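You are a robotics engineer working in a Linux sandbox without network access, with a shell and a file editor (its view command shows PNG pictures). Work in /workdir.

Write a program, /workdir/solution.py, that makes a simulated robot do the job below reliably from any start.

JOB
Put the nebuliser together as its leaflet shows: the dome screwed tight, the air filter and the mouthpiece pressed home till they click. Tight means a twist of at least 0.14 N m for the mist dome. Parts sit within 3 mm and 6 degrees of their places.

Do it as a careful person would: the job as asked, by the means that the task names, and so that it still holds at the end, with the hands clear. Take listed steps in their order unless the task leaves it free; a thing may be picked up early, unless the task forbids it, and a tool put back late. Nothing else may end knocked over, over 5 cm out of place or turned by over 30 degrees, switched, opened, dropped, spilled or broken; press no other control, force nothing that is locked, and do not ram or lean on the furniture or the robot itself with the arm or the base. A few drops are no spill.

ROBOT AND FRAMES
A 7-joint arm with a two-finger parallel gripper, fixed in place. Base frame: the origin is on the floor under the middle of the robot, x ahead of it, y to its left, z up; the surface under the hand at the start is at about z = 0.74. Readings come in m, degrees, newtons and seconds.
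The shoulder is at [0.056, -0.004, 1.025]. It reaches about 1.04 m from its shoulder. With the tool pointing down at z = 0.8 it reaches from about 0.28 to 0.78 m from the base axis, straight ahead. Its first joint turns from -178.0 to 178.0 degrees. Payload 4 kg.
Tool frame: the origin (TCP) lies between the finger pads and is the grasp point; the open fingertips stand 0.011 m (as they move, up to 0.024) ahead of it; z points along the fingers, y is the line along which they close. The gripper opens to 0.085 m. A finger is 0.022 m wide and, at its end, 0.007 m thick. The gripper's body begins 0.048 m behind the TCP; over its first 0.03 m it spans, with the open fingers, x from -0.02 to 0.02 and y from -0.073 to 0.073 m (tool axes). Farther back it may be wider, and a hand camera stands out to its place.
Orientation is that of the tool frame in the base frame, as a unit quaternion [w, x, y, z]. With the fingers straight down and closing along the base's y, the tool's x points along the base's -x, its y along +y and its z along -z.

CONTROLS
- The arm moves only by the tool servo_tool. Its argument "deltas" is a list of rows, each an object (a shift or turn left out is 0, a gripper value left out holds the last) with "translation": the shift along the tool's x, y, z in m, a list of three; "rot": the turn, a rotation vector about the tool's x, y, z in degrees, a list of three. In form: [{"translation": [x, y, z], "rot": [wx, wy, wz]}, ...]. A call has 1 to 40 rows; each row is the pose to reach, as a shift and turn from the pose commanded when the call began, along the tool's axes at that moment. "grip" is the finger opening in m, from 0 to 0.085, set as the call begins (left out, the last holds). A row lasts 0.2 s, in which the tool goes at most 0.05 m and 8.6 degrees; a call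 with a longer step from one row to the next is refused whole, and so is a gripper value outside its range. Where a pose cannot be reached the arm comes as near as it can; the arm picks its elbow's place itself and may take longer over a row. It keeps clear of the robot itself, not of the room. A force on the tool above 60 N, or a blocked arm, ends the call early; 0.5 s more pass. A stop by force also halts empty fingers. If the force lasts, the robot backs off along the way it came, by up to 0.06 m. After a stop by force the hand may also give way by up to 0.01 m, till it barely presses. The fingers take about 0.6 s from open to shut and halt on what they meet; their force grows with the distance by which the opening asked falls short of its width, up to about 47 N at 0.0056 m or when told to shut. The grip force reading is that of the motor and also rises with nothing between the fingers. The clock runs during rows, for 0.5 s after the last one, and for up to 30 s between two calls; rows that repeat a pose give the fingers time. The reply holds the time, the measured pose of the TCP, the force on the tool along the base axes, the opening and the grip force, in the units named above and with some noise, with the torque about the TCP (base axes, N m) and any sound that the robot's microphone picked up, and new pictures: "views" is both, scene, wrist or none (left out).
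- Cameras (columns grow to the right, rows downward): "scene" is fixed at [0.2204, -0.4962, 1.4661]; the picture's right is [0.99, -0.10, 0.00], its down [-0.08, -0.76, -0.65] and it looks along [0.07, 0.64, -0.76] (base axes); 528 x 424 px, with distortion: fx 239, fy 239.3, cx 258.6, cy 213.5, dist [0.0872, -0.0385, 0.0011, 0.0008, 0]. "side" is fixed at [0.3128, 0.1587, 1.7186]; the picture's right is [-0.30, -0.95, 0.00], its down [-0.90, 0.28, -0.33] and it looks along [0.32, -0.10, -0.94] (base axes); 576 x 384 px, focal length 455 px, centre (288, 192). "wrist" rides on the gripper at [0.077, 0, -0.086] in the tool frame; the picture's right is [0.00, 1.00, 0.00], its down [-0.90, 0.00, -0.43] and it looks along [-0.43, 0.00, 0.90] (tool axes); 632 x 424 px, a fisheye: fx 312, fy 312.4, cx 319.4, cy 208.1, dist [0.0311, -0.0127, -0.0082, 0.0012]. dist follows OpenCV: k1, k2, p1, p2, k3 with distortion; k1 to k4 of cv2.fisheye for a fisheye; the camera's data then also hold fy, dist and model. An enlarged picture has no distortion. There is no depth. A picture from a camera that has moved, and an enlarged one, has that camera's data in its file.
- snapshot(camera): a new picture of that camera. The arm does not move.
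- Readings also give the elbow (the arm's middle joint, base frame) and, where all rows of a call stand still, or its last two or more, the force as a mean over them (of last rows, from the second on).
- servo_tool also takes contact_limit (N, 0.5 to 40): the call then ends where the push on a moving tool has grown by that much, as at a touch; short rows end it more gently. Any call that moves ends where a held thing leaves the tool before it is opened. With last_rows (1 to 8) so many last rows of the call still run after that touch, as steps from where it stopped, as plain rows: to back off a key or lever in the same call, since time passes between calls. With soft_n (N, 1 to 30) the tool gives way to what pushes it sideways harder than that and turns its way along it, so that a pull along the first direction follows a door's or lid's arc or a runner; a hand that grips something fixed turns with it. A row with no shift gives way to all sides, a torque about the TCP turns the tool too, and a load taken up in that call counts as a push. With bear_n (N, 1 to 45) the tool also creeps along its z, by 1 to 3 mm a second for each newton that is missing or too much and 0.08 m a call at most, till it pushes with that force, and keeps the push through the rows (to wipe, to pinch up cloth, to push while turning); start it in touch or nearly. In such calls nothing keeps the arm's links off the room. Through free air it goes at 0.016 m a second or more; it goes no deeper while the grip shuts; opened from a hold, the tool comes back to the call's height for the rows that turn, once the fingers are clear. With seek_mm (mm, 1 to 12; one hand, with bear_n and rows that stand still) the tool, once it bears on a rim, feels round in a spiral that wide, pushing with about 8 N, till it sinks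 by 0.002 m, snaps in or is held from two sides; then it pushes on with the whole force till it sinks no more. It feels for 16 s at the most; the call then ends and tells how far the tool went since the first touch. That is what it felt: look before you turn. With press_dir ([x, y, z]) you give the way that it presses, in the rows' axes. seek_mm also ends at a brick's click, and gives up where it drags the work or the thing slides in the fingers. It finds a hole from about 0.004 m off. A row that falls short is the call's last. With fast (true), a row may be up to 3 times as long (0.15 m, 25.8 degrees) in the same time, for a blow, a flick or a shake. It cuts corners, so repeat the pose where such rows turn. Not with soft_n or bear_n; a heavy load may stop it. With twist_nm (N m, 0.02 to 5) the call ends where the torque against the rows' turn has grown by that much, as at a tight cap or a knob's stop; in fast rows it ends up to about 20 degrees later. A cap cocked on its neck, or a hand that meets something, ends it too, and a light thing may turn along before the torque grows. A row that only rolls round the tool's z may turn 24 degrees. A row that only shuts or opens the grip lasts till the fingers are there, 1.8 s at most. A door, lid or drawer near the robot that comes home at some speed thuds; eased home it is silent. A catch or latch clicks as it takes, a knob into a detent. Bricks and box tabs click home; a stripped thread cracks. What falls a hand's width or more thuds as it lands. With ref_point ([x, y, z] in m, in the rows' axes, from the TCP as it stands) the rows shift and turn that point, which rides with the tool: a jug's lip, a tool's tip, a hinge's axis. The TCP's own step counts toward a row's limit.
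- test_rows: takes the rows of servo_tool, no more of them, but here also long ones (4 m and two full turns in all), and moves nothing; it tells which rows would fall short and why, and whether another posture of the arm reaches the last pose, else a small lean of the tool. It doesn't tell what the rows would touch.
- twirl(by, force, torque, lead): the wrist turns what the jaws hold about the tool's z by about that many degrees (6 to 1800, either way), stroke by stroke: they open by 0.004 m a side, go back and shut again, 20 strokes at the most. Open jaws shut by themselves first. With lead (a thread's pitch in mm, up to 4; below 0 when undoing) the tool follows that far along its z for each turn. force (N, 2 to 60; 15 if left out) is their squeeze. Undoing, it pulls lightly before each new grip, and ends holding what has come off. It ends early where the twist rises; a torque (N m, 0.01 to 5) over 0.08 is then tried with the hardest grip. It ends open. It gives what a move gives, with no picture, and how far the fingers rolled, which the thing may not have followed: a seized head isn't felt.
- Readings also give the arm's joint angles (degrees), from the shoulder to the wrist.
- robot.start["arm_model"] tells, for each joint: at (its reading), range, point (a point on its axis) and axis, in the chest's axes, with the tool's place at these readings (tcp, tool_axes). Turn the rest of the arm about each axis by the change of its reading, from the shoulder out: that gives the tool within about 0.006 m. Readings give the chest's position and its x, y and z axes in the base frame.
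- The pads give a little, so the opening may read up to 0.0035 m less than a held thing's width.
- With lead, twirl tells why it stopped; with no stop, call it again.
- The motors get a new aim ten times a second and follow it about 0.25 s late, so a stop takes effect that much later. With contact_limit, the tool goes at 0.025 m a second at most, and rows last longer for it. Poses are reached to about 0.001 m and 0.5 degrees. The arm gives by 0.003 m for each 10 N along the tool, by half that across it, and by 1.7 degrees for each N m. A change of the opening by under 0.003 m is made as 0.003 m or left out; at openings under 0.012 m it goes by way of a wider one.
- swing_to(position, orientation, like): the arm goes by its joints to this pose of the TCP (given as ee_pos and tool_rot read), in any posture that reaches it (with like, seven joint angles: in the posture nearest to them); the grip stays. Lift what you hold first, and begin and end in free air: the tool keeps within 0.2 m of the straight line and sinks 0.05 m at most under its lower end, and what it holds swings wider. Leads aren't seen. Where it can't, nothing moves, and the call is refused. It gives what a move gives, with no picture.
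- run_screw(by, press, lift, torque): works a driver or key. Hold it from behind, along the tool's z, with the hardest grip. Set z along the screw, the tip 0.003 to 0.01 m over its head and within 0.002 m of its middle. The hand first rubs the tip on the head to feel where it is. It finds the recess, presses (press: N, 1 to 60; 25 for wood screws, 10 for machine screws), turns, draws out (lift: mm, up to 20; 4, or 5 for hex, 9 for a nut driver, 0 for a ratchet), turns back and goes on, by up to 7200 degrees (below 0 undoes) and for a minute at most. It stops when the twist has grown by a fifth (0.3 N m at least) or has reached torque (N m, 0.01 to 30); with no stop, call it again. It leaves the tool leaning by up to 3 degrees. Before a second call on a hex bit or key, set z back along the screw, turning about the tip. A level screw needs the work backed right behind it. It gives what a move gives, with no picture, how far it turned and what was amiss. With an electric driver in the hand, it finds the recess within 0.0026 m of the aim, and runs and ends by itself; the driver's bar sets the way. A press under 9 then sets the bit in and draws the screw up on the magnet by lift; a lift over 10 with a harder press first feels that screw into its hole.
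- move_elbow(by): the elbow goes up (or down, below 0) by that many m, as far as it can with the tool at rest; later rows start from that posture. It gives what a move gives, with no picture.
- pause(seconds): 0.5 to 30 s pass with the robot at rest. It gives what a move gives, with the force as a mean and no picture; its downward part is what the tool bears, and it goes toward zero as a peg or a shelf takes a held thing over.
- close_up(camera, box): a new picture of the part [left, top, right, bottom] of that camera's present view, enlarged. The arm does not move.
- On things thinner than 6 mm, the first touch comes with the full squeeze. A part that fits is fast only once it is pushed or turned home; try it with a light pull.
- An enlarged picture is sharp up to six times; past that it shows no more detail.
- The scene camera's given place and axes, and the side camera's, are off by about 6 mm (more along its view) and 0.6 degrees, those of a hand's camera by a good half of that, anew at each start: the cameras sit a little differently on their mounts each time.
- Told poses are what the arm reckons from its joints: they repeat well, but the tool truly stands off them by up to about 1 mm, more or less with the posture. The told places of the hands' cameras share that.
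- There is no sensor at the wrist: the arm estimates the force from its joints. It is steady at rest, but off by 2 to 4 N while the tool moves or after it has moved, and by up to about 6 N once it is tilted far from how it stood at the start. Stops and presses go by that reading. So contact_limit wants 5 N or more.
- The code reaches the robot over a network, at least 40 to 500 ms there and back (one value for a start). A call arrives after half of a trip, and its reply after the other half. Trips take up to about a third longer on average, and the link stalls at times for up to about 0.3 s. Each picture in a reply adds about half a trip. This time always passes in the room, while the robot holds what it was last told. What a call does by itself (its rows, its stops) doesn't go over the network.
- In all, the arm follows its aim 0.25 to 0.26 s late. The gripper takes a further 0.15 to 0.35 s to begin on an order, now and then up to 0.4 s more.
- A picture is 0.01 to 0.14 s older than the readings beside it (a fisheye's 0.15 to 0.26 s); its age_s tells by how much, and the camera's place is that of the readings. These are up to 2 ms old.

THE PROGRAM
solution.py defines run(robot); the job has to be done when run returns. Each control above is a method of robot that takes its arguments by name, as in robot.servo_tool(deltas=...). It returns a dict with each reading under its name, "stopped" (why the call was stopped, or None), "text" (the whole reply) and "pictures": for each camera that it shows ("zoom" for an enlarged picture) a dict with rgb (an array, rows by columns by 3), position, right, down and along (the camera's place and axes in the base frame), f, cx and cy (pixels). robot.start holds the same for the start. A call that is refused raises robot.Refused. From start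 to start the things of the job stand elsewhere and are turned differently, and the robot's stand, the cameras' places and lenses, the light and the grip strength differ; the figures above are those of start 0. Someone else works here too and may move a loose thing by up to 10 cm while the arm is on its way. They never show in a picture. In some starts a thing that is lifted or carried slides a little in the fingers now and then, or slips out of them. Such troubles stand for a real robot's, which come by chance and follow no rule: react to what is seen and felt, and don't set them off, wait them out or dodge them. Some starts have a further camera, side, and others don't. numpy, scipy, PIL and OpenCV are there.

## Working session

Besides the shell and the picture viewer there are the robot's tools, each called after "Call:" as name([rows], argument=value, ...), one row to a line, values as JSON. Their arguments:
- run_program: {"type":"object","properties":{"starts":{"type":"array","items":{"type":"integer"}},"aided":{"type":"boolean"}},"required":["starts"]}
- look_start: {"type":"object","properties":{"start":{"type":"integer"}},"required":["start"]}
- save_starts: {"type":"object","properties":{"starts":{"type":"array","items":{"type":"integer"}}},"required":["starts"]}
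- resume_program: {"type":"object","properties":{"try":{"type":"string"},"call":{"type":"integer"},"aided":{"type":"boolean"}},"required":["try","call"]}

Start 0 reads:
clock: 0.0
ee_pos: [0.4683, 0.0199, 1.1044]
tool_rot: [0.001, 0.0, 1.0, 0.0]
ft_force: [0.0, 0.0, 0.0]
moment: [0.0, 0.0, 0.0]
width: 0.0851
finger_force: 0.0
joint angles: [-43.7, 32.7, -82.7, 79.2, 32.6, 95.1, 145.6]
elbow: [0.213, -0.1608, 1.3821]
chest position: [0.0002, 0.0001, 1.0246]
chest axes: [[1.0, 0.0, 0.0], [0.0, 1.0, 0.0], [0.0, 0.0, 1.0]]
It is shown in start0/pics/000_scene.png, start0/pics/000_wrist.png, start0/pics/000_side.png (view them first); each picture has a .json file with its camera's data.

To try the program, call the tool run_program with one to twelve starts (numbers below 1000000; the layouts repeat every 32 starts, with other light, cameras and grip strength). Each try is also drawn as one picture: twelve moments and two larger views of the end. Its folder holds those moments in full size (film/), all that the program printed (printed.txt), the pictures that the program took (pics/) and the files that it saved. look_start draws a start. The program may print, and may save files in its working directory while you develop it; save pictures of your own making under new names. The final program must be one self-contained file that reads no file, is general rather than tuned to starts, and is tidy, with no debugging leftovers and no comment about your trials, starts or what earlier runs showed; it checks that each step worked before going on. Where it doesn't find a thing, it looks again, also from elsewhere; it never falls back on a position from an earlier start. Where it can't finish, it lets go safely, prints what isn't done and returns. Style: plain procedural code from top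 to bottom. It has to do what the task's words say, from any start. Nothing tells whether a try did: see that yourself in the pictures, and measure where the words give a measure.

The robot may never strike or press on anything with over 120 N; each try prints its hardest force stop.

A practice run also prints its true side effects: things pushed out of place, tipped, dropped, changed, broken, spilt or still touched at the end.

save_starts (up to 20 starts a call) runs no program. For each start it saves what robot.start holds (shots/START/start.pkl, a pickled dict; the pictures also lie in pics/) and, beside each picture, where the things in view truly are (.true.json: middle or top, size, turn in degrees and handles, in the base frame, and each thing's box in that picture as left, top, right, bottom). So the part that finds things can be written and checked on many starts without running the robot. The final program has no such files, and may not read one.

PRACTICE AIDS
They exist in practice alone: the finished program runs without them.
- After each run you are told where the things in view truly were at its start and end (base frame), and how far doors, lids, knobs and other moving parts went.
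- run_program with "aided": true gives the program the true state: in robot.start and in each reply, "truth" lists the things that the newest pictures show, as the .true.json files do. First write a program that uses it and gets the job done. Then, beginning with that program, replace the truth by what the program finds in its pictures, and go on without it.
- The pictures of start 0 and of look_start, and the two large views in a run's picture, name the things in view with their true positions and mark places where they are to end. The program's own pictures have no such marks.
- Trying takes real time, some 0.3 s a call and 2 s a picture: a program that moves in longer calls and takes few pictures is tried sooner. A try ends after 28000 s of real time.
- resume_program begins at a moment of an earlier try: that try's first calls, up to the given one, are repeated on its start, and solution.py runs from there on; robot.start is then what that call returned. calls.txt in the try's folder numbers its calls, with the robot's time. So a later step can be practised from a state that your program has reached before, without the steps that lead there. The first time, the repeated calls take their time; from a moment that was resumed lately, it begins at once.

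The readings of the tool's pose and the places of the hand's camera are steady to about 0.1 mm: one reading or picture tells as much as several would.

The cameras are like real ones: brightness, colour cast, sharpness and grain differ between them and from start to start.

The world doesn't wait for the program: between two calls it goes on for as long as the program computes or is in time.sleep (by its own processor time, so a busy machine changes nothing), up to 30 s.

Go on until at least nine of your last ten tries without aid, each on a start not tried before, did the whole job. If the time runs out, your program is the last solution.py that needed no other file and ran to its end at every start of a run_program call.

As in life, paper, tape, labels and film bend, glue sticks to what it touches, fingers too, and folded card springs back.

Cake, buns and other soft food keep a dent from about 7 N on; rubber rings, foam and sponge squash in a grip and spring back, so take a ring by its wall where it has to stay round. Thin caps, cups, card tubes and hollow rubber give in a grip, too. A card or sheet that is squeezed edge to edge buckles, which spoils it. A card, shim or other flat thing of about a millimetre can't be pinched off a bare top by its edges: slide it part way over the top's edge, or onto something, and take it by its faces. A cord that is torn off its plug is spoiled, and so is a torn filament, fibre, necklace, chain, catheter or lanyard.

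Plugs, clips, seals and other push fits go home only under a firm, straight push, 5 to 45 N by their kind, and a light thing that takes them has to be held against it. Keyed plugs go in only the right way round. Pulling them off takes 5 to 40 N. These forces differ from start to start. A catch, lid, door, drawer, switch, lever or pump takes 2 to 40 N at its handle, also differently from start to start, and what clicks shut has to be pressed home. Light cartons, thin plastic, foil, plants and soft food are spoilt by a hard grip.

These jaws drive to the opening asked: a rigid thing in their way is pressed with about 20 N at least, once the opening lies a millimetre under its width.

```bash
cd /workdir; ls -laR . | head -60; cat start0/pics/*.json; nproc; free -g; python3 -c "import cv2, scipy, numpy; print(cv2.__version__, scipy.__version__, numpy.__version__)"
```

```text
.:
total 16
drwxr-xr-x  4 agent agent 4096 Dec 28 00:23 .
drwxr-xr-x 22 root  root  4096 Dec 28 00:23 ..
drwxr-xr-x  2 agent agent 4096 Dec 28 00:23 pics
drwxr-xr-x  3 agent agent 4096 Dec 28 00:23 start0

./pics:
total 8
drwxr-xr-x 2 agent agent 4096 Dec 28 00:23 .
drwxr-xr-x 4 agent agent 4096 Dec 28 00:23 ..

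./start0:
total 12
drwxr-xr-x 3 agent agent 4096 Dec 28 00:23 .
drwxr-xr-x 4 agent agent 4096 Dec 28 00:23 ..
drwxr-xr-x 2 agent agent 4096 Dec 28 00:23 pics

./start0/pics:
total 984
drwxr-xr-x 2 agent agent   4096 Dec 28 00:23 .
drwxr-xr-x 3 agent agent   4096 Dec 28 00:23 ..
-rw-r--r-- 1 agent agent    277 Jan  1  1970 000_scene.json
-rw-r--r-- 1 agent agent 354459 Jan  1  1970 000_scene.png
-rw-r--r-- 1 agent agent    199 Jan  1  1970 000_side.json
-rw-r--r-- 1 agent agent 295173 Jan  1  1970 000_side.png
-rw-r--r-- 1 agent agent    272 Jan  1  1970 000_wrist.json
-rw-r--r-- 1 agent agent 329536 Jan  1  1970 000_wrist.png
{"position": [0.2204, -0.4962, 1.4661], "right": [0.9946, -0.1038, 0.0], "down": [-0.0791, -0.7581, -0.6474], "along": [0.0672, 0.6439, -0.7622], "f": 239.0, "cx": 258.6, "cy": 213.5, "fy": 239.3, "dist": [0.0872, -0.0385, 0.0011, 0.0008, 0], "model": "radial", "age_s": 0.104}{"position": [0.3128, 0.1587, 1.7186], "right": [-0.2992, -0.9542, 0.0], "down": [-0.9003, 0.2823, -0.3314], "along": [0.3162, -0.0992, -0.9435], "f": 454.9, "cx": 288.0, "cy": 192.0, "age_s": 0.121}{"position": [0.391, 0.0199, 1.1901], "right": [0.0003, 1.0, -0.0005], "down": [0.9023, -0.0001, 0.4311], "along": [0.4311, -0.0006, -0.9023], "f": 312.0, "cx": 319.4, "cy": 208.1, "fy": 312.4, "dist": [0.0311, -0.0127, -0.0082, 0.0012], "model": "fisheye", "age_s": 0.21}2
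               total        used        free      shared  buff/cache   available
Mem:               3           0           3           0           0           3
Swap:              0           0           0
4.12.0 1.16.1 2.3.5
```

View /workdir/start0/pics/000_scene.png

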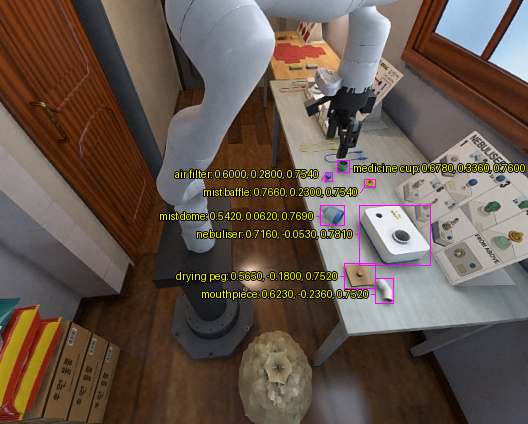

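View /workdir/start0/pics/000_wrist.png

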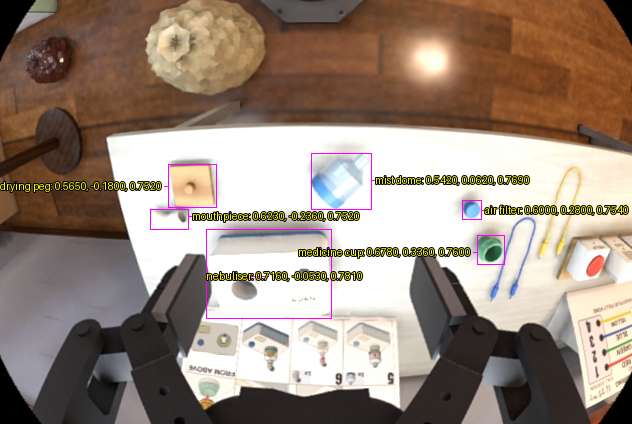

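View /workdir/start0/pics/000_side.png

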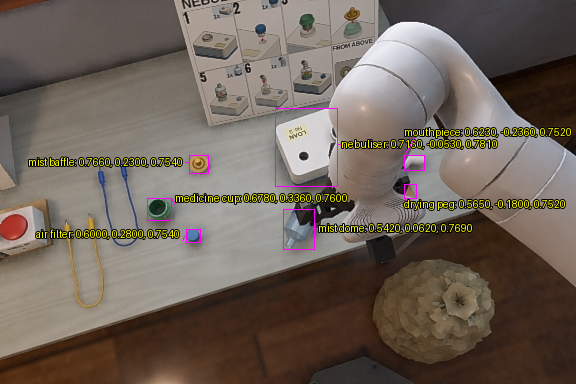

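Call:
save_starts(starts=[0,1,2,3,4,5,6,7,8,9,10,11,12,13,14,15,16,17,18,19])

```text
shots/0: start.pkl, pics/000_scene.true.json, pics/000_wrist.true.json, pics/000_side.true.json
shots/1: start.pkl, pics/000_scene.true.json, pics/000_wrist.true.json, pics/000_side.true.json
shots/2: start.pkl, pics/000_scene.true.json, pics/000_wrist.true.json, pics/000_side.true.json
shots/3: start.pkl, pics/000_scene.true.json, pics/000_wrist.true.json, pics/000_side.true.json
shots/4: start.pkl, pics/000_scene.true.json, pics/000_wrist.true.json, pics/000_side.true.json
shots/5: start.pkl, pics/000_scene.true.json, pics/000_wrist.true.json, pics/000_side.true.json
shots/6: start.pkl, pics/000_scene.true.json, pics/000_wrist.true.json, pics/000_side.true.json
shots/7: start.pkl, pics/000_scene.true.json, pics/000_wrist.true.json, pics/000_side.true.json
shots/8: start.pkl, pics/000_scene.true.json, pics/000_wrist.true.json, pics/000_side.true.json
shots/9: start.pkl, pics/000_scene.true.json, pics/000_wrist.true.json, pics/000_side.true.json
shots/10: start.pkl, pics/000_scene.true.json, pics/000_wrist.true.json, pics/000_side.true.json
shots/11: start.pkl, pics/000_scene.true.json, pics/000_wrist.true.json, pics/000_side.true.json
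shots/12: start.pkl, pics/000_scene.true.json, pics/000_wrist.true.json, pics/000_side.true.json
shots/13: start.pkl, pics/000_scene.true.json, pics/000_wrist.true.json, pics/000_side.true.json
shots/14: start.pkl, pics/000_scene.true.json, pics/000_wrist.true.json, pics/000_side.true.json
shots/15: start.pkl, pics/000_scene.true.json, pics/000_wrist.true.json, pics/000_side.true.json
shots/16: start.pkl, pics/000_scene.true.json, pics/000_wrist.true.json, pics/000_side.true.json
shots/17: start.pkl, pics/000_scene.true.json, pics/000_wrist.true.json, pics/000_side.true.json
shots/18: start.pkl, pics/000_scene.true.json, pics/000_wrist.true.json, pics/000_side.true.json
shots/19: start.pkl, pics/000_scene.true.json, pics/000_wrist.true.json, pics/000_side.true.json
```

Call:
look_start(start=1)

```text
clock: 0.0
ee_pos: [0.4047, -0.2177, 1.0885]
tool_rot: [-0.001, 0.001, 1.0, 0.0]
ft_force: [0.0, 0.0, 0.0]
moment: [0.0, 0.0, 0.0]
width: 0.0853
finger_force: 0.0
joint angles: [-10.7, 13.6, 28.6, 84.3, -6.5, 83.8, -140.8]
elbow: [0.1589, -0.025, 1.4329]
chest position: [-0.0001, -0.0001, 1.0247]
chest axes: [[1.0, 0.0, 0.0], [0.0, 1.0, 0.0], [0.0, 0.0, 1.0]]
pictures: runs/002_start1/pics/000_scene.png, runs/002_start1/pics/000_wrist.png, runs/002_start1/pics/000_side.png
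```

```bash
cd /workdir; ls shots/0 shots/0/pics; cat shots/0/pics/000_wrist.true.json; echo; cat shots/1/pics/000_scene.true.json; python3 -c "
import pickle
d=pickle.load(open('shots/0/start.pkl','rb'))
for k,v in d.items():
    if k=='pictures':
        for c,p in v.items(): print(c,{a:(b if a!='rgb' else b.shape) for a,b in p.items()})
    else: print(k,v)
"; pip list 2>/dev/null
```

```text
shots/0:
pics
start.pkl

shots/0/pics:
000_scene.json
000_scene.png
000_scene.true.json
000_side.json
000_side.png
000_side.true.json
000_wrist.json
000_wrist.png
000_wrist.true.json
{"time_s": 0.0, "things": [{"name": "nebuliser", "centre": [0.716, -0.053, 0.781], "size": [0.19, 0.13, 0.082], "yaw": 94.0, "tilt": 0, "foot_top_z": [0.74, 0.822], "box": [206, 229, 331, 318]}, {"name": "medicine cup", "centre": [0.678, 0.336, 0.76], "size": [0.05, 0.05, 0.04], "yaw": 165.0, "tilt": 0, "foot_top_z": [0.74, 0.78], "box": [477, 235, 504, 264]}, {"name": "mist baffle", "centre": [0.766, 0.23, 0.754], "size": [0.044, 0.044, 0.028], "yaw": -80.0, "tilt": 0, "foot_top_z": [0.74, 0.768]}, {"name": "air filter", "centre": [0.6, 0.28, 0.754], "size": [0.027, 0.027, 0.028], "yaw": -18.0, "tilt": 0, "foot_top_z": [0.74, 0.768], "box": [462, 200, 481, 219]}, {"name": "mist dome", "centre": [0.542, 0.062, 0.769], "size": [0.059, 0.059, 0.082], "yaw": 134.0, "tilt": 90, "foot_top_z": [0.739, 0.799], "box": [311, 153, 371, 209]}, {"name": "mouthpiece", "centre": [0.623, -0.236, 0.752], "size": [0.026, 0.042, 0.061], "yaw": 157.0, "tilt": 95, "foot_top_z": [0.735, 0.77], "box": [150, 209, 188, 229]}, {"name": "drying peg", "centre": [0.565, -0.18, 0.752], "size": [0.07, 0.07, 0.024], "yaw": -90.0, "tilt": 0, "foot_top_z": [0.74, 0.764], "box": [168, 164, 216, 207]}]}
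{"time_s": 0.0, "things": [{"name": "nebuliser", "centre": [0.645, -0.11, 0.781], "size": [0.19, 0.13, 0.082], "yaw": -90.0, "tilt": 0, "foot_top_z": [0.74, 0.822], "box": [322, 258, 383, 330]}, {"name": "medicine cup", "centre": [0.727, 0.157, 0.76], "size": [0.05, 0.05, 0.04], "yaw": -65.0, "tilt": 0, "foot_top_z": [0.74, 0.78], "box": [349, 225, 363, 238]}, {"name": "mist baffle", "centre": [0.564, 0.33, 0.754], "size": [0.044, 0.044, 0.028], "yaw": -63.0, "tilt": 0, "foot_top_z": [0.74, 0.768], "box": [305, 199, 315, 206]}, {"name": "air filter", "centre": [0.531, -0.048, 0.754], "size": [0.027, 0.027, 0.028], "yaw": -124.0, "tilt": 0, "foot_top_z": [0.74, 0.768], "box": [305, 269, 314, 279]}, {"name": "mist dome", "centre": [0.698, -0.276, 0.769], "size": [0.059, 0.059, 0.082], "yaw": 121.0, "tilt": 90, "foot_top_z": [0.739, 0.799], "box": [367, 338, 406, 380]}, {"name": "mouthpiece", "centre": [0.731, -0.135, 0.752], "size": [0.026, 0.042, 0.061], "yaw": 146.0, "tilt": 95, "foot_top_z": [0.735, 0.77], "box": [376, 294, 384, 314]}, {"name": "drying peg", "centre": [0.565, -0.28, 0.752], "size": [0.07, 0.07, 0.024], "yaw": -90.0, "tilt": 0, "foot_top_z": [0.74, 0.764], "box": [313, 338, 343, 372]}]}stopped None
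text clock: 0.0
ee_pos: [0.4683, 0.0199, 1.1044]
tool_rot: [0.001, 0.0, 1.0, 0.0]
ft_force: [0.0, 0.0, 0.0]
moment: [0.0, 0.0, 0.0]
width: 0.0851
finger_force: 0.0
joint angles: [-43.7, 32.7, -82.7, 79.2, 32.6, 95.1, 145.6]
elbow: [0.213, -0.1608, 1.3821]
chest position: [0.0002, 0.0001, 1.0246]
chest axes: [[1.0, 0.0, 0.0], [0.0, 1.0, 0.0], [0.0, 0.0, 1.0]]
clock 0.0
ee_pos [0.4683, 0.0199, 1.1044]
tool_rot [0.001, 0.0, 1.0, 0.0]
ft_force [0.0, 0.0, 0.0]
moment [0.0, 0.0, 0.0]
width 0.0851
finger_force 0.0
joint angles [-43.7, 32.7, -82.7, 79.2, 32.6, 95.1, 145.6]
elbow [0.213, -0.1608, 1.3821]
chest position [0.0002, 0.0001, 1.0246]
chest axes [[1.0, 0.0, 0.0], [0.0, 1.0, 0.0], [0.0, 0.0, 1.0]]
scene {'position': array([ 0.2204, -0.4962,  1.4661]), 'right': array([ 0.9946, -0.1038,  0.    ]), 'down': array([-0.0791, -0.7581, -0.6474]), 'along': array([ 0.0672,  0.6439, -0.7622]), 'f': 239.0, 'cx': 258.6, 'cy': 213.5, 'fy': 239.3, 'dist': array([ 0.0872, -0.0385,  0.0011,  0.0008,  0.    ]), 'model': 'radial', 'age_s': 0.104, 'rgb': (424, 528, 3)}
wrist {'position': array([0.391 , 0.0199, 1.1901]), 'right': array([ 3.e-04,  1.e+00, -5.e-04]), 'down': array([ 9.023e-01, -1.000e-04,  4.311e-01]), 'along': array([ 4.311e-01, -6.000e-04, -9.023e-01]), 'f': 312.0, 'cx': 319.4, 'cy': 208.1, 'fy': 312.4, 'dist': array([ 0.0311, -0.0127, -0.0082,  0.0012]), 'model': 'fisheye', 'age_s': 0.21, 'rgb': (424, 632, 3)}
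side {'position': array([0.3128, 0.1587, 1.7186]), 'right': array([-0.2992, -0.9542,  0.    ]), 'down': array([-0.9003,  0.2823, -0.3314]), 'along': array([ 0.3162, -0.0992, -0.9435]), 'f': 454.9, 'cx': 288.0, 'cy': 192.0, 'age_s': 0.121, 'rgb': (384, 576, 3)}
arm_model {'at': [-43.74, 32.71, -82.73, 79.23, 32.61, 95.1, 145.61], 'range': [[-175.0, 175.0], [-126.0, 126.0], [-175.0, 175.0], [2.0, 145.0], [-175.0, 175.0], [-117.0, 117.0], [-175.0, 175.0]], 'point': [[0.06, 0.0, -0.1284], [0.0563, -0.0039, 0.0], [0.134, -0.0871, 0.177], [0.2129, -0.1614, 0.3575], [0.381, -0.04, 0.3796], [0.468, 0.0197, 0.3892], [0.4681, 0.0198, 0.2217]], 'axis': [[0.0, 0.0, 1.0], [0.6913, 0.7225, 0.0], [-0.3904, 0.3736, -0.8414], [-0.5156, 0.6684, 0.536], [-0.8222, -0.562, -0.09], [-0.5642, 0.8256, -0.0009], [-0.0014, 0.0001, 1.0]], 'slides': [False, False, False, False, False, False, False], 'tcp': [0.4683, 0.0198, 0.0797], 'tool_axes': [[-1.0, 0.0007, -0.0014], [0.0007, 1.0, -0.0001], [0.0014, -0.0001, -1.0]]}
```

View /workdir/runs/002_start1/pics/000_scene.png

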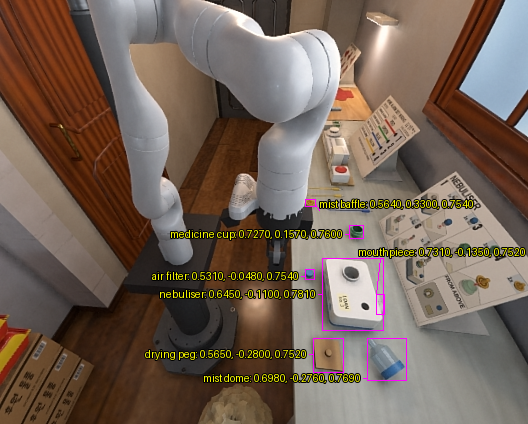

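View /workdir/runs/002_start1/pics/000_wrist.png

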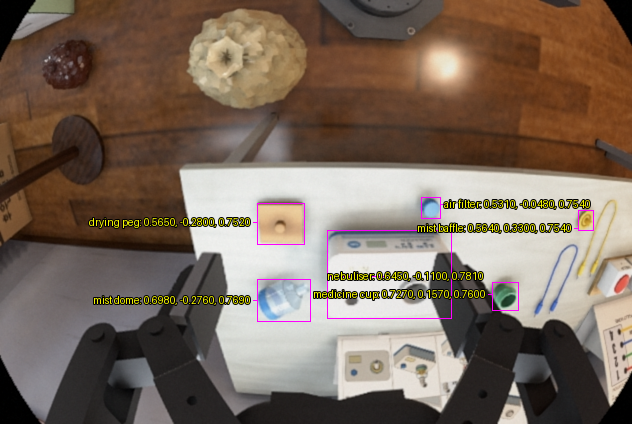

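Call:
save_starts(starts=[20,21,22,23,24,25,26,27,28,29,30,31])

```text
shots/20: start.pkl, pics/000_scene.true.json, pics/000_wrist.true.json, pics/000_side.true.json
shots/21: start.pkl, pics/000_scene.true.json, pics/000_wrist.true.json, pics/000_side.true.json
shots/22: start.pkl, pics/000_scene.true.json, pics/000_wrist.true.json, pics/000_side.true.json
shots/23: start.pkl, pics/000_scene.true.json, pics/000_wrist.true.json, pics/000_side.true.json
shots/24: start.pkl, pics/000_scene.true.json, pics/000_wrist.true.json, pics/000_side.true.json
shots/25: start.pkl, pics/000_scene.true.json, pics/000_wrist.true.json, pics/000_side.true.json
shots/26: start.pkl, pics/000_scene.true.json, pics/000_wrist.true.json, pics/000_side.true.json
shots/27: start.pkl, pics/000_scene.true.json, pics/000_wrist.true.json, pics/000_side.true.json
shots/28: start.pkl, pics/000_scene.true.json, pics/000_wrist.true.json, pics/000_side.true.json
shots/29: start.pkl, pics/000_scene.true.json, pics/000_wrist.true.json, pics/000_side.true.json
shots/30: start.pkl, pics/000_scene.true.json, pics/000_wrist.true.json, pics/000_side.true.json
shots/31: start.pkl, pics/000_scene.true.json, pics/000_wrist.true.json, pics/000_side.true.json
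```

```bash
cd /workdir; mkdir -p tmp; cat > tmp/lay.py <<'E'
import json,glob,pickle,numpy as np,cv2
for s in range(32):
    th={}
    for f in glob.glob(f'shots/{s}/pics/*.true.json'):
        for t in json.load(open(f))['things']: th[t['name']]=t
    d=pickle.load(open(f'shots/{s}/start.pkl','rb'))
    print(s, d['ee_pos'], list(d['pictures']), d['chest position'])
    for n,t in th.items(): print('    ',n,t['centre'],t['size'],t['yaw'],t['tilt'],t['foot_top_z'])
for k in range(4):
    ims=[cv2.imread(f'shots/{s}/pics/000_wrist.png') for s in range(k*8,k*8+8)]
    ims=[cv2.resize(i,(632,424)) for i in ims]+[np.zeros((424,632,3),np.uint8)]
    cv2.imwrite(f'tmp/w{k}.png',np.vstack([np.hstack(ims[i*3:i*3+3]) for i in range(3)]))
E
python3 tmp/lay.py
```

```text
0 [0.4683, 0.0199, 1.1044] ['scene', 'wrist', 'side'] [0.0002, 0.0001, 1.0246]
     nebuliser [0.716, -0.053, 0.781] [0.19, 0.13, 0.082] 94.0 0 [0.74, 0.822]
     medicine cup [0.678, 0.336, 0.76] [0.05, 0.05, 0.04] 165.0 0 [0.74, 0.78]
     mist baffle [0.766, 0.23, 0.754] [0.044, 0.044, 0.028] -80.0 0 [0.74, 0.768]
     air filter [0.6, 0.28, 0.754] [0.027, 0.027, 0.028] -18.0 0 [0.74, 0.768]
     mist dome [0.542, 0.062, 0.769] [0.059, 0.059, 0.082] 134.0 90 [0.739, 0.799]
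     mouthpiece [0.623, -0.236, 0.752] [0.026, 0.042, 0.061] 157.0 95 [0.735, 0.77]
     drying peg [0.565, -0.18, 0.752] [0.07, 0.07, 0.024] -90.0 0 [0.74, 0.764]
1 [0.4047, -0.2177, 1.0885] ['scene', 'wrist', 'side'] [-0.0001, -0.0001, 1.0247]
     nebuliser [0.645, -0.11, 0.781] [0.19, 0.13, 0.082] -90.0 0 [0.74, 0.822]
     medicine cup [0.727, 0.157, 0.76] [0.05, 0.05, 0.04] -65.0 0 [0.74, 0.78]
     mist baffle [0.564, 0.33, 0.754] [0.044, 0.044, 0.028] -63.0 0 [0.74, 0.768]
     air filter [0.531, -0.048, 0.754] [0.027, 0.027, 0.028] -124.0 0 [0.74, 0.768]
     mist dome [0.698, -0.276, 0.769] [0.059, 0.059, 0.082] 121.0 90 [0.739, 0.799]
     mouthpiece [0.731, -0.135, 0.752] [0.026, 0.042, 0.061] 146.0 95 [0.735, 0.77]
     drying peg [0.565, -0.28, 0.752] [0.07, 0.07, 0.024] -90.0 0 [0.74, 0.764]
2 [0.4765, 0.0456, 1.0837] ['scene', 'wrist', 'side'] [-0.0, -0.0, 1.0249]
     nebuliser [0.535, -0.097, 0.781] [0.19, 0.13, 0.082] -87.0 0 [0.74, 0.822]
     medicine cup [0.651, 0.1, 0.76] [0.05, 0.05, 0.04] -170.0 0 [0.74, 0.78]
     mist baffle [0.508, 0.222, 0.754] [0.044, 0.044, 0.028] 4.0 0 [0.74, 0.768]
     air filter [0.658, 0.011, 0.754] [0.027, 0.027, 0.028] -152.0 0 [0.74, 0.768]
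     mist dome [0.639, -0.296, 0.769] [0.059, 0.059, 0.082] 48.0 90 [0.739, 0.799]
     mouthpiece [0.464, -0.361, 0.752] [0.026, 0.042, 0.061] -157.0 95 [0.735, 0.77]
     nebuliser leaflet [0.832, -0.025, 0.873] [0.42, 0.193, 0.265] -93.0 0 [0.74, 1.005]
3 [0.4571, -0.0504, 1.0507] ['scene', 'wrist', 'side'] [-0.0, 0.0001, 1.0247]
     nebuliser [0.637, -0.067, 0.781] [0.19, 0.13, 0.082] -44.0 0 [0.74, 0.822]
     medicine cup [0.626, 0.224, 0.76] [0.05, 0.05, 0.04] -74.0 0 [0.74, 0.78]
     mist baffle [0.716, 0.127, 0.754] [0.044, 0.044, 0.028] -30.0 0 [0.74, 0.768]
     air filter [0.639, 0.106, 0.754] [0.027, 0.027, 0.028] -18.0 0 [0.74, 0.768]
     mist dome [0.682, -0.338, 0.769] [0.059, 0.059, 0.082] -53.0 90 [0.734, 0.803]
     mouthpiece [0.687, -0.3, 0.752] [0.026, 0.042, 0.061] -114.0 95 [0.735, 0.77]
     drying peg [0.565, -0.28, 0.752] [0.07, 0.07, 0.024] -90.0 0 [0.74, 0.764]
4 [0.3261, 0.3241, 1.0917] ['scene', 'wrist', 'side'] [-0.0002, -0.0, 1.0249]
     nebuliser [0.586, -0.004, 0.781] [0.19, 0.13, 0.082] 92.0 0 [0.74, 0.822]
     medicine cup [0.711, 0.134, 0.76] [0.05, 0.05, 0.04] 126.0 0 [0.74, 0.78]
     mist baffle [0.593, 0.312, 0.754] [0.044, 0.044, 0.028] -66.0 0 [0.74, 0.768]
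     air filter [0.74, 0.014, 0.754] [0.027, 0.027, 0.028] 105.0 0 [0.74, 0.768]
     mist dome [0.718, -0.216, 0.769] [0.059, 0.059, 0.082] -12.0 90 [0.739, 0.799]
     mouthpiece [0.498, 0.103, 0.752] [0.026, 0.042, 0.061] -112.0 95 [0.735, 0.77]
5 [0.3583, -0.2877, 1.0859] ['scene', 'wrist', 'side'] [0.0, -0.0001, 1.0249]
     nebuliser [0.536, -0.036, 0.781] [0.19, 0.13, 0.082] 161.0 0 [0.74, 0.822]
     medicine cup [0.565, 0.135, 0.76] [0.05, 0.05, 0.04] 30.0 0 [0.74, 0.78]
     mist baffle [0.564, 0.295, 0.754] [0.044, 0.044, 0.028] -1.0 0 [0.74, 0.768]
     air filter [0.649, 0.274, 0.754] [0.027, 0.027, 0.028] 150.0 0 [0.74, 0.768]
     mist dome [0.645, -0.287, 0.769] [0.059, 0.059, 0.082] -24.0 90 [0.739, 0.799]
     mouthpiece [0.66, -0.228, 0.752] [0.026, 0.042, 0.061] -99.0 95 [0.735, 0.77]
     drying peg [0.465, -0.23, 0.752] [0.07, 0.07, 0.024] -90.0 0 [0.74, 0.764]
6 [0.3332, 0.3171, 1.0748] ['scene', 'wrist', 'side'] [-0.0002, -0.0001, 1.0249]
     nebuliser [0.681, -0.043, 0.781] [0.19, 0.13, 0.082] -100.0 0 [0.74, 0.822]
     medicine cup [0.535, 0.094, 0.76] [0.05, 0.05, 0.04] -133.0 0 [0.74, 0.78]
     mist baffle [0.631, 0.297, 0.754] [0.044, 0.044, 0.028] 4.0 0 [0.74, 0.768]
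     air filter [0.615, 0.123, 0.754] [0.027, 0.027, 0.028] 53.0 0 [0.74, 0.768]
     mist dome [0.673, -0.228, 0.769] [0.059, 0.059, 0.082] 11.0 90 [0.739, 0.799]
     mouthpiece [0.618, -0.29, 0.752] [0.026, 0.042, 0.061] 105.0 95 [0.735, 0.77]Traceback (most recent call last):
  File "/workdir/tmp/lay.py", line 8, in <module>
    for n,t in th.items(): print('    ',n,t['centre'],t['size'],t['yaw'],t['tilt'],t['foot_top_z'])
                                                      ~^^^^^^^^
KeyError: 'size'
```

```bash
cd /workdir; cat > tmp/lay.py <<'E'
import json,glob,pickle,numpy as np,cv2
for s in range(32):
    th={}
    for f in glob.glob(f'shots/{s}/pics/*.true.json'):
        for t in json.load(open(f))['things']:
            if t['name'] not in th or 'size' in t: th[t['name']]=t
    d=pickle.load(open(f'shots/{s}/start.pkl','rb'))
    print(s, d['ee_pos'], list(d['pictures']), end=' ')
    for n,t in th.items():
        if 'size' in t: print('|',n[:3]+n[-3:],*t['centre'][:2],int(t['yaw']),t['tilt'] or '',end='')
        else: print('|',t,end='')
    print()
for k in range(4):
    ims=[cv2.imread(f'shots/{s}/pics/000_wrist.png') for s in range(k*8,k*8+8)]
    ims=[cv2.resize(i,(632,424)) for i in ims]+[np.zeros((424,632,3),np.uint8)]
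    cv2.imwrite(f'tmp/w{k}.png',np.vstack([np.hstack(ims[i*3:i*3+3]) for i in range(3)]))
E
python3 tmp/lay.py
```

```text
0 [0.4683, 0.0199, 1.1044] ['scene', 'wrist', 'side'] | nebser 0.716 -0.053 94 | medcup 0.678 0.336 165 | misfle 0.766 0.23 -80 | airter 0.6 0.28 -18 | misome 0.542 0.062 134 90| mouece 0.623 -0.236 157 95| drypeg 0.565 -0.18 -90 
1 [0.4047, -0.2177, 1.0885] ['scene', 'wrist', 'side'] | nebser 0.645 -0.11 -90 | medcup 0.727 0.157 -65 | misfle 0.564 0.33 -63 | airter 0.531 -0.048 -124 | misome 0.698 -0.276 121 90| mouece 0.731 -0.135 146 95| drypeg 0.565 -0.28 -90 
2 [0.4765, 0.0456, 1.0837] ['scene', 'wrist', 'side'] | nebser 0.535 -0.097 -87 | medcup 0.651 0.1 -170 | misfle 0.508 0.222 4 | airter 0.658 0.011 -152 | misome 0.639 -0.296 48 90| mouece 0.464 -0.361 -157 95| neblet 0.832 -0.025 -93 
3 [0.4571, -0.0504, 1.0507] ['scene', 'wrist', 'side'] | nebser 0.637 -0.067 -44 | medcup 0.626 0.224 -74 | misfle 0.716 0.127 -30 | airter 0.639 0.106 -18 | misome 0.682 -0.338 -53 90| mouece 0.687 -0.3 -114 95| drypeg 0.565 -0.28 -90 
4 [0.3261, 0.3241, 1.0917] ['scene', 'wrist', 'side'] | nebser 0.586 -0.004 92 | medcup 0.711 0.134 126 | misfle 0.593 0.312 -66 | airter 0.74 0.014 105 | misome 0.718 -0.216 -12 90| mouece 0.498 0.103 -112 95
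5 [0.3583, -0.2877, 1.0859] ['scene', 'wrist', 'side'] | nebser 0.536 -0.036 161 | medcup 0.565 0.135 30 | misfle 0.564 0.295 -1 | airter 0.649 0.274 150 | misome 0.645 -0.287 -24 90| mouece 0.66 -0.228 -99 95| drypeg 0.465 -0.23 -90 
6 [0.3332, 0.3171, 1.0748] ['scene', 'wrist', 'side'] | nebser 0.681 -0.043 -100 | medcup 0.535 0.094 -133 | misfle 0.631 0.297 4 | airter 0.615 0.123 53 | misome 0.673 -0.228 11 90| mouece 0.618 -0.29 105 95| {'name': 'yellow lead', 'centre': [0.592, 0.467, 0.743], 'corners': [[0.674, 0.493, 0.746], [0.527, 0.485, 0.742], [0.529, 0.45, 0.742], [0.674, 0.441, 0.746]], 'top_z': 0.746, 'box': [386, 244, 428, 316]}
7 [0.3551, -0.2916, 1.021] ['scene', 'wrist', 'side'] | nebser 0.565 -0.095 85 | medcup 0.524 0.313 166 | misfle 0.677 0.107 15 | airter 0.458 -0.197 -72 | misome 0.717 -0.021 -30 90| mouece 0.546 -0.394 -101 95| drypeg 0.515 -0.28 -90 
8 [0.4596, -0.0094, 1.092] ['scene', 'wrist', 'side'] | nebser 0.583 -0.108 165 | medcup 0.683 0.082 -70 | misfle 0.605 0.076 35 | airter 0.488 0.064 93 | misome 0.714 -0.323 15 90| mouece 0.512 -0.21 99 95
9 [0.4563, 0.2948, 1.0616] ['scene', 'wrist', 'side'] | nebser 0.617 0.006 68 | medcup 0.733 0.261 -69 | misfle 0.778 0.142 -88 | airter 0.761 -0.043 162 | misome 0.731 -0.255 53 90| mouece 0.579 -0.24 96 108| {'name': 'yellow lead', 'centre': [0.592, 0.517, 0.743], 'corners': [[0.674, 0.543, 0.746], [0.527, 0.535, 0.742], [0.529, 0.5, 0.742], [0.674, 0.491, 0.746]], 'top_z': 0.746, 'box': [435, 177, 482, 268]}| {'name': 'blue lead', 'centre': [0.697, 0.424, 0.743], 'corners': [[0.779, 0.451, 0.746], [0.634, 0.442, 0.742], [0.636, 0.403, 0.742], [0.779, 0.399, 0.746]], 'top_z': 0.746, 'box': [374, 242, 416, 316]}| yellug 0.698 0.491 -90 90
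10 [0.4099, -0.209, 1.1048] ['scene', 'wrist', 'side'] | nebser 0.584 -0.03 -20 | medcup 0.547 0.124 79 | misfle 0.688 0.121 118 | airter 0.498 0.204 -35 | misome 0.63 -0.207 102 90| mouece 0.444 -0.341 109 95| drypeg 0.515 -0.28 -90 
11 [0.5145, -0.1542, 1.0223] ['scene', 'wrist', 'side'] | nebser 0.578 0.025 152 | medcup 0.542 0.274 -92 | misfle 0.414 -0.027 -90 | airter 0.412 0.088 66 | misome 0.504 -0.126 139 90| mouece 0.642 -0.157 -101 95| drypeg 0.465 -0.23 -90 | neblet 0.821 0.059 -92 
12 [0.3981, 0.1471, 1.1077] ['scene', 'wrist', 'side'] | nebser 0.662 -0.253 84 | medcup 0.745 0.177 80 | misfle 0.485 0.234 169 | airter 0.57 0.141 -150 | misome 0.617 -0.05 -175 90| mouece 0.71 0.018 -74 95
13 [0.3535, 0.2939, 1.0576] ['scene', 'wrist', 'side'] | nebser 0.552 -0.029 -87 | medcup 0.483 0.347 -127 | misfle 0.526 0.166 79 | airter 0.588 0.224 52 | misome 0.65 -0.251 -165 90| mouece 0.661 0.068 175 95| {'name': 'yellow lead', 'centre': [0.542, 0.517, 0.743], 'corners': [[0.624, 0.543, 0.746], [0.477, 0.535, 0.742], [0.479, 0.5, 0.742], [0.624, 0.491, 0.746]], 'top_z': 0.746, 'box': [436, 209, 477, 280]}| {'name': 'blue lead', 'centre': [0.647, 0.424, 0.743], 'corners': [[0.729, 0.451, 0.746], [0.584, 0.442, 0.742], [0.586, 0.403, 0.742], [0.729, 0.399, 0.746]], 'top_z': 0.746, 'box': [374, 268, 413, 334]}
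14 [0.4606, -0.0079, 1.0217] ['scene', 'wrist', 'side'] | nebser 0.607 0.0 -106 | medcup 0.611 0.341 61 | misfle 0.671 0.213 96 | airter 0.604 0.266 -24 | misome 0.754 -0.256 99 90| mouece 0.617 -0.235 34 95| drypeg 0.565 -0.18 -90 
15 [0.318, 0.2772, 1.0502] ['scene', 'wrist', 'side'] | nebser 0.713 0.059 -76 | medcup 0.581 0.21 -91 | misfle 0.556 0.057 4 | airter 0.584 -0.162 57 | misome 0.667 -0.184 -114 90| mouece 0.487 -0.032 91 96| {'name': 'yellow lead', 'centre': [0.592, 0.417, 0.743], 'corners': [[0.674, 0.443, 0.746], [0.527, 0.435, 0.742], [0.529, 0.4, 0.742], [0.674, 0.391, 0.746]], 'top_z': 0.746, 'box': [382, 259, 425, 330]}
16 [0.4391, 0.1359, 1.0147] ['scene', 'wrist', 'side'] | nebser 0.687 -0.035 -45 | medcup 0.59 0.145 -1 | misfle 0.747 0.234 -170 | airter 0.736 0.136 22 | misome 0.609 -0.315 66 90| mouece 0.67 -0.311 134 95
17 [0.2295, -0.2984, 1.1102] ['scene', 'wrist', 'side'] | nebser 0.589 -0.137 13 | medcup 0.671 0.128 35 | misfle 0.527 0.046 -18 | airter 0.593 -0.015 -19 | misome 0.726 -0.315 -5 90| mouece 0.62 -0.372 33 95
18 [0.4596, 0.0147, 1.0665] ['scene', 'wrist', 'side'] | nebser 0.669 0.006 -15 | medcup 0.921 0.32 98 | misfle 0.687 0.301 -142 | airter 0.774 0.144 174 | misome 0.623 0.183 -81 90| mouece 0.581 -0.225 35 95| drypeg 0.615 -0.18 -90 
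19 [0.4296, -0.2604, 1.0861] ['scene', 'wrist', 'side'] | nebser 0.602 -0.011 165 | medcup 0.647 0.2 4 | misfle 0.834 0.308 49 | airter 0.544 0.16 131 | misome 0.691 -0.166 140 90| mouece 0.717 -0.036 160 109| drypeg 0.565 -0.18 -90 
20 [0.4535, 0.1628, 1.0107] ['scene', 'wrist', 'side'] | nebser 0.748 0.111 90 | medcup 0.586 0.234 145 | misfle 0.666 0.321 -146 | airter 0.614 0.403 -50 | misome 0.706 -0.149 85 90| mouece 0.59 0.048 -88 95
21 [0.4822, -0.0311, 1.0405] ['scene', 'wrist', 'side'] | nebser 0.641 -0.138 8 | medcup 0.552 0.182 157 | misfle 0.608 0.084 87 | airter 0.611 -0.013 49 | misome 0.734 -0.297 -147 90| mouece 0.508 -0.424 -177 95| drypeg 0.6 -0.344 -104 
22 [0.4575, -0.0096, 1.0906] ['scene', 'wrist', 'side'] | nebser 0.603 0.095 118 | medcup 0.558 0.328 -34 | misfle 0.678 0.353 -3 | airter 0.571 0.248 148 | misome 0.566 -0.249 4 90| mouece 0.64 -0.089 -68 111| drypeg 0.664 -0.149 -93 
23 [0.4811, 0.2534, 1.0441] ['scene', 'wrist', 'side'] | nebser 0.583 0.03 177 | medcup 0.633 0.177 158 | misfle 0.693 0.332 -92 | airter 0.512 0.138 -117 | misome 0.608 -0.244 116 90| mouece 0.656 -0.162 162 95| {'name': 'blue lead', 'centre': [0.647, 0.424, 0.743], 'corners': [[0.729, 0.451, 0.746], [0.584, 0.442, 0.742], [0.586, 0.403, 0.742], [0.729, 0.399, 0.746]], 'top_z': 0.746, 'box': [407, 200, 453, 287]}| {'name': 'yellow lead', 'centre': [0.542, 0.517, 0.743], 'corners': [[0.624, 0.543, 0.746], [0.477, 0.535, 0.742], [0.479, 0.5, 0.742], [0.624, 0.491, 0.746]], 'top_z': 0.746, 'box': [470, 127, 522, 230]}| yellug 0.648 0.543 -90 90| blulug 0.753 0.451 -90 90
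24 [0.3954, -0.2182, 1.1172] ['scene', 'wrist', 'side'] | nebser 0.688 -0.071 -92 | medcup 0.742 0.147 79 | misfle 0.666 0.193 90 | airter 0.684 0.353 77 | misome 0.542 -0.275 -83 90| mouece 0.545 0.144 166 95| drypeg 0.565 -0.18 -90 
25 [0.462, -0.2856, 1.0585] ['scene', 'wrist', 'side'] | nebser 0.573 -0.08 89 | medcup 0.771 0.053 83 | misfle 0.566 0.222 -168 | airter 0.667 0.126 -56 | misome 0.765 -0.032 -15 90| mouece 0.607 0.108 22 95| drypeg 0.565 -0.23 -90 
26 [0.4593, -0.0262, 1.0557] ['scene', 'wrist', 'side'] | nebser 0.529 0.026 150 | medcup 0.559 0.264 37 | misfle 0.434 0.219 88 | airter 0.524 0.175 72 | misome 0.654 -0.229 167 90| mouece 0.638 -0.115 13 95| drypeg 0.465 -0.23 -90 | neblet 0.847 -0.043 -92 
27 [0.4517, -0.0889, 1.1094] ['scene', 'wrist', 'side'] | nebser 0.563 -0.064 -100 | medcup 0.678 0.158 60 | misfle 0.602 0.209 6 | airter 0.644 0.083 82 | misome 0.641 -0.35 -121 90| mouece 0.686 -0.061 -137 95| drypeg 0.515 -0.28 -90 
28 [0.5097, -0.1906, 1.0199] ['scene', 'wrist', 'side'] | nebser 0.682 0.065 -108 | medcup 0.526 -0.031 -111 | misfle 0.627 0.241 -149 | airter 0.6 0.388 -151 | misome 0.623 -0.129 -50 90| mouece 0.588 -0.259 1 127| drypeg 0.64 -0.27 -114 
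29 [0.3636, 0.2818, 1.0212] ['scene', 'wrist', 'side'] | nebser 0.67 -0.035 -87 | medcup 0.748 0.163 62 | misfle 0.648 0.144 -14 | airter 0.585 0.243 -160 | misome 0.633 -0.224 -104 90| mouece 0.555 -0.069 -53 95| {'name': 'yellow lead', 'centre': [0.592, 0.367, 0.743], 'corners': [[0.674, 0.393, 0.746], [0.527, 0.385, 0.742], [0.529, 0.35, 0.742], [0.674, 0.341, 0.746]], 'top_z': 0.746, 'box': [355, 242, 400, 323]}| {'name': 'blue lead', 'centre': [0.697, 0.274, 0.743], 'corners': [[0.779, 0.301, 0.746], [0.634, 0.292, 0.742], [0.636, 0.253, 0.742], [0.779, 0.249, 0.746]], 'top_z': 0.746, 'box': [296, 300, 334, 362]}| yellug 0.698 0.393 -90 90
30 [0.4016, 0.1899, 1.0837] ['scene', 'wrist', 'side'] | nebser 0.545 -0.158 -62 | medcup 0.431 0.032 -21 | misfle 0.652 0.185 -98 | airter 0.498 0.069 -52 | misome 0.619 -0.352 106 90| mouece 0.422 -0.275 -70 95| {'name': 'yellow lead', 'centre': [0.492, 0.367, 0.743], 'corners': [[0.574, 0.393, 0.746], [0.427, 0.385, 0.742], [0.429, 0.35, 0.742], [0.574, 0.341, 0.746]], 'top_z': 0.746, 'box': [413, 139, 460, 234]}| {'name': 'blue lead', 'centre': [0.597, 0.274, 0.743], 'corners': [[0.679, 0.301, 0.746], [0.534, 0.292, 0.742], [0.536, 0.253, 0.742], [0.679, 0.249, 0.746]], 'top_z': 0.746, 'box': [353, 207, 393, 286]}| yellug 0.598 0.393 -90 90
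31 [0.4897, -0.2276, 1.045] ['scene', 'wrist', 'side'] | nebser 0.553 -0.091 13 | medcup 0.549 0.122 22 | misfle 0.687 0.162 163 | airter 0.615 0.181 149 | misome 0.713 -0.066 83 90| mouece 0.679 -0.186 -175 95| drypeg 0.515 -0.28 -90 
```

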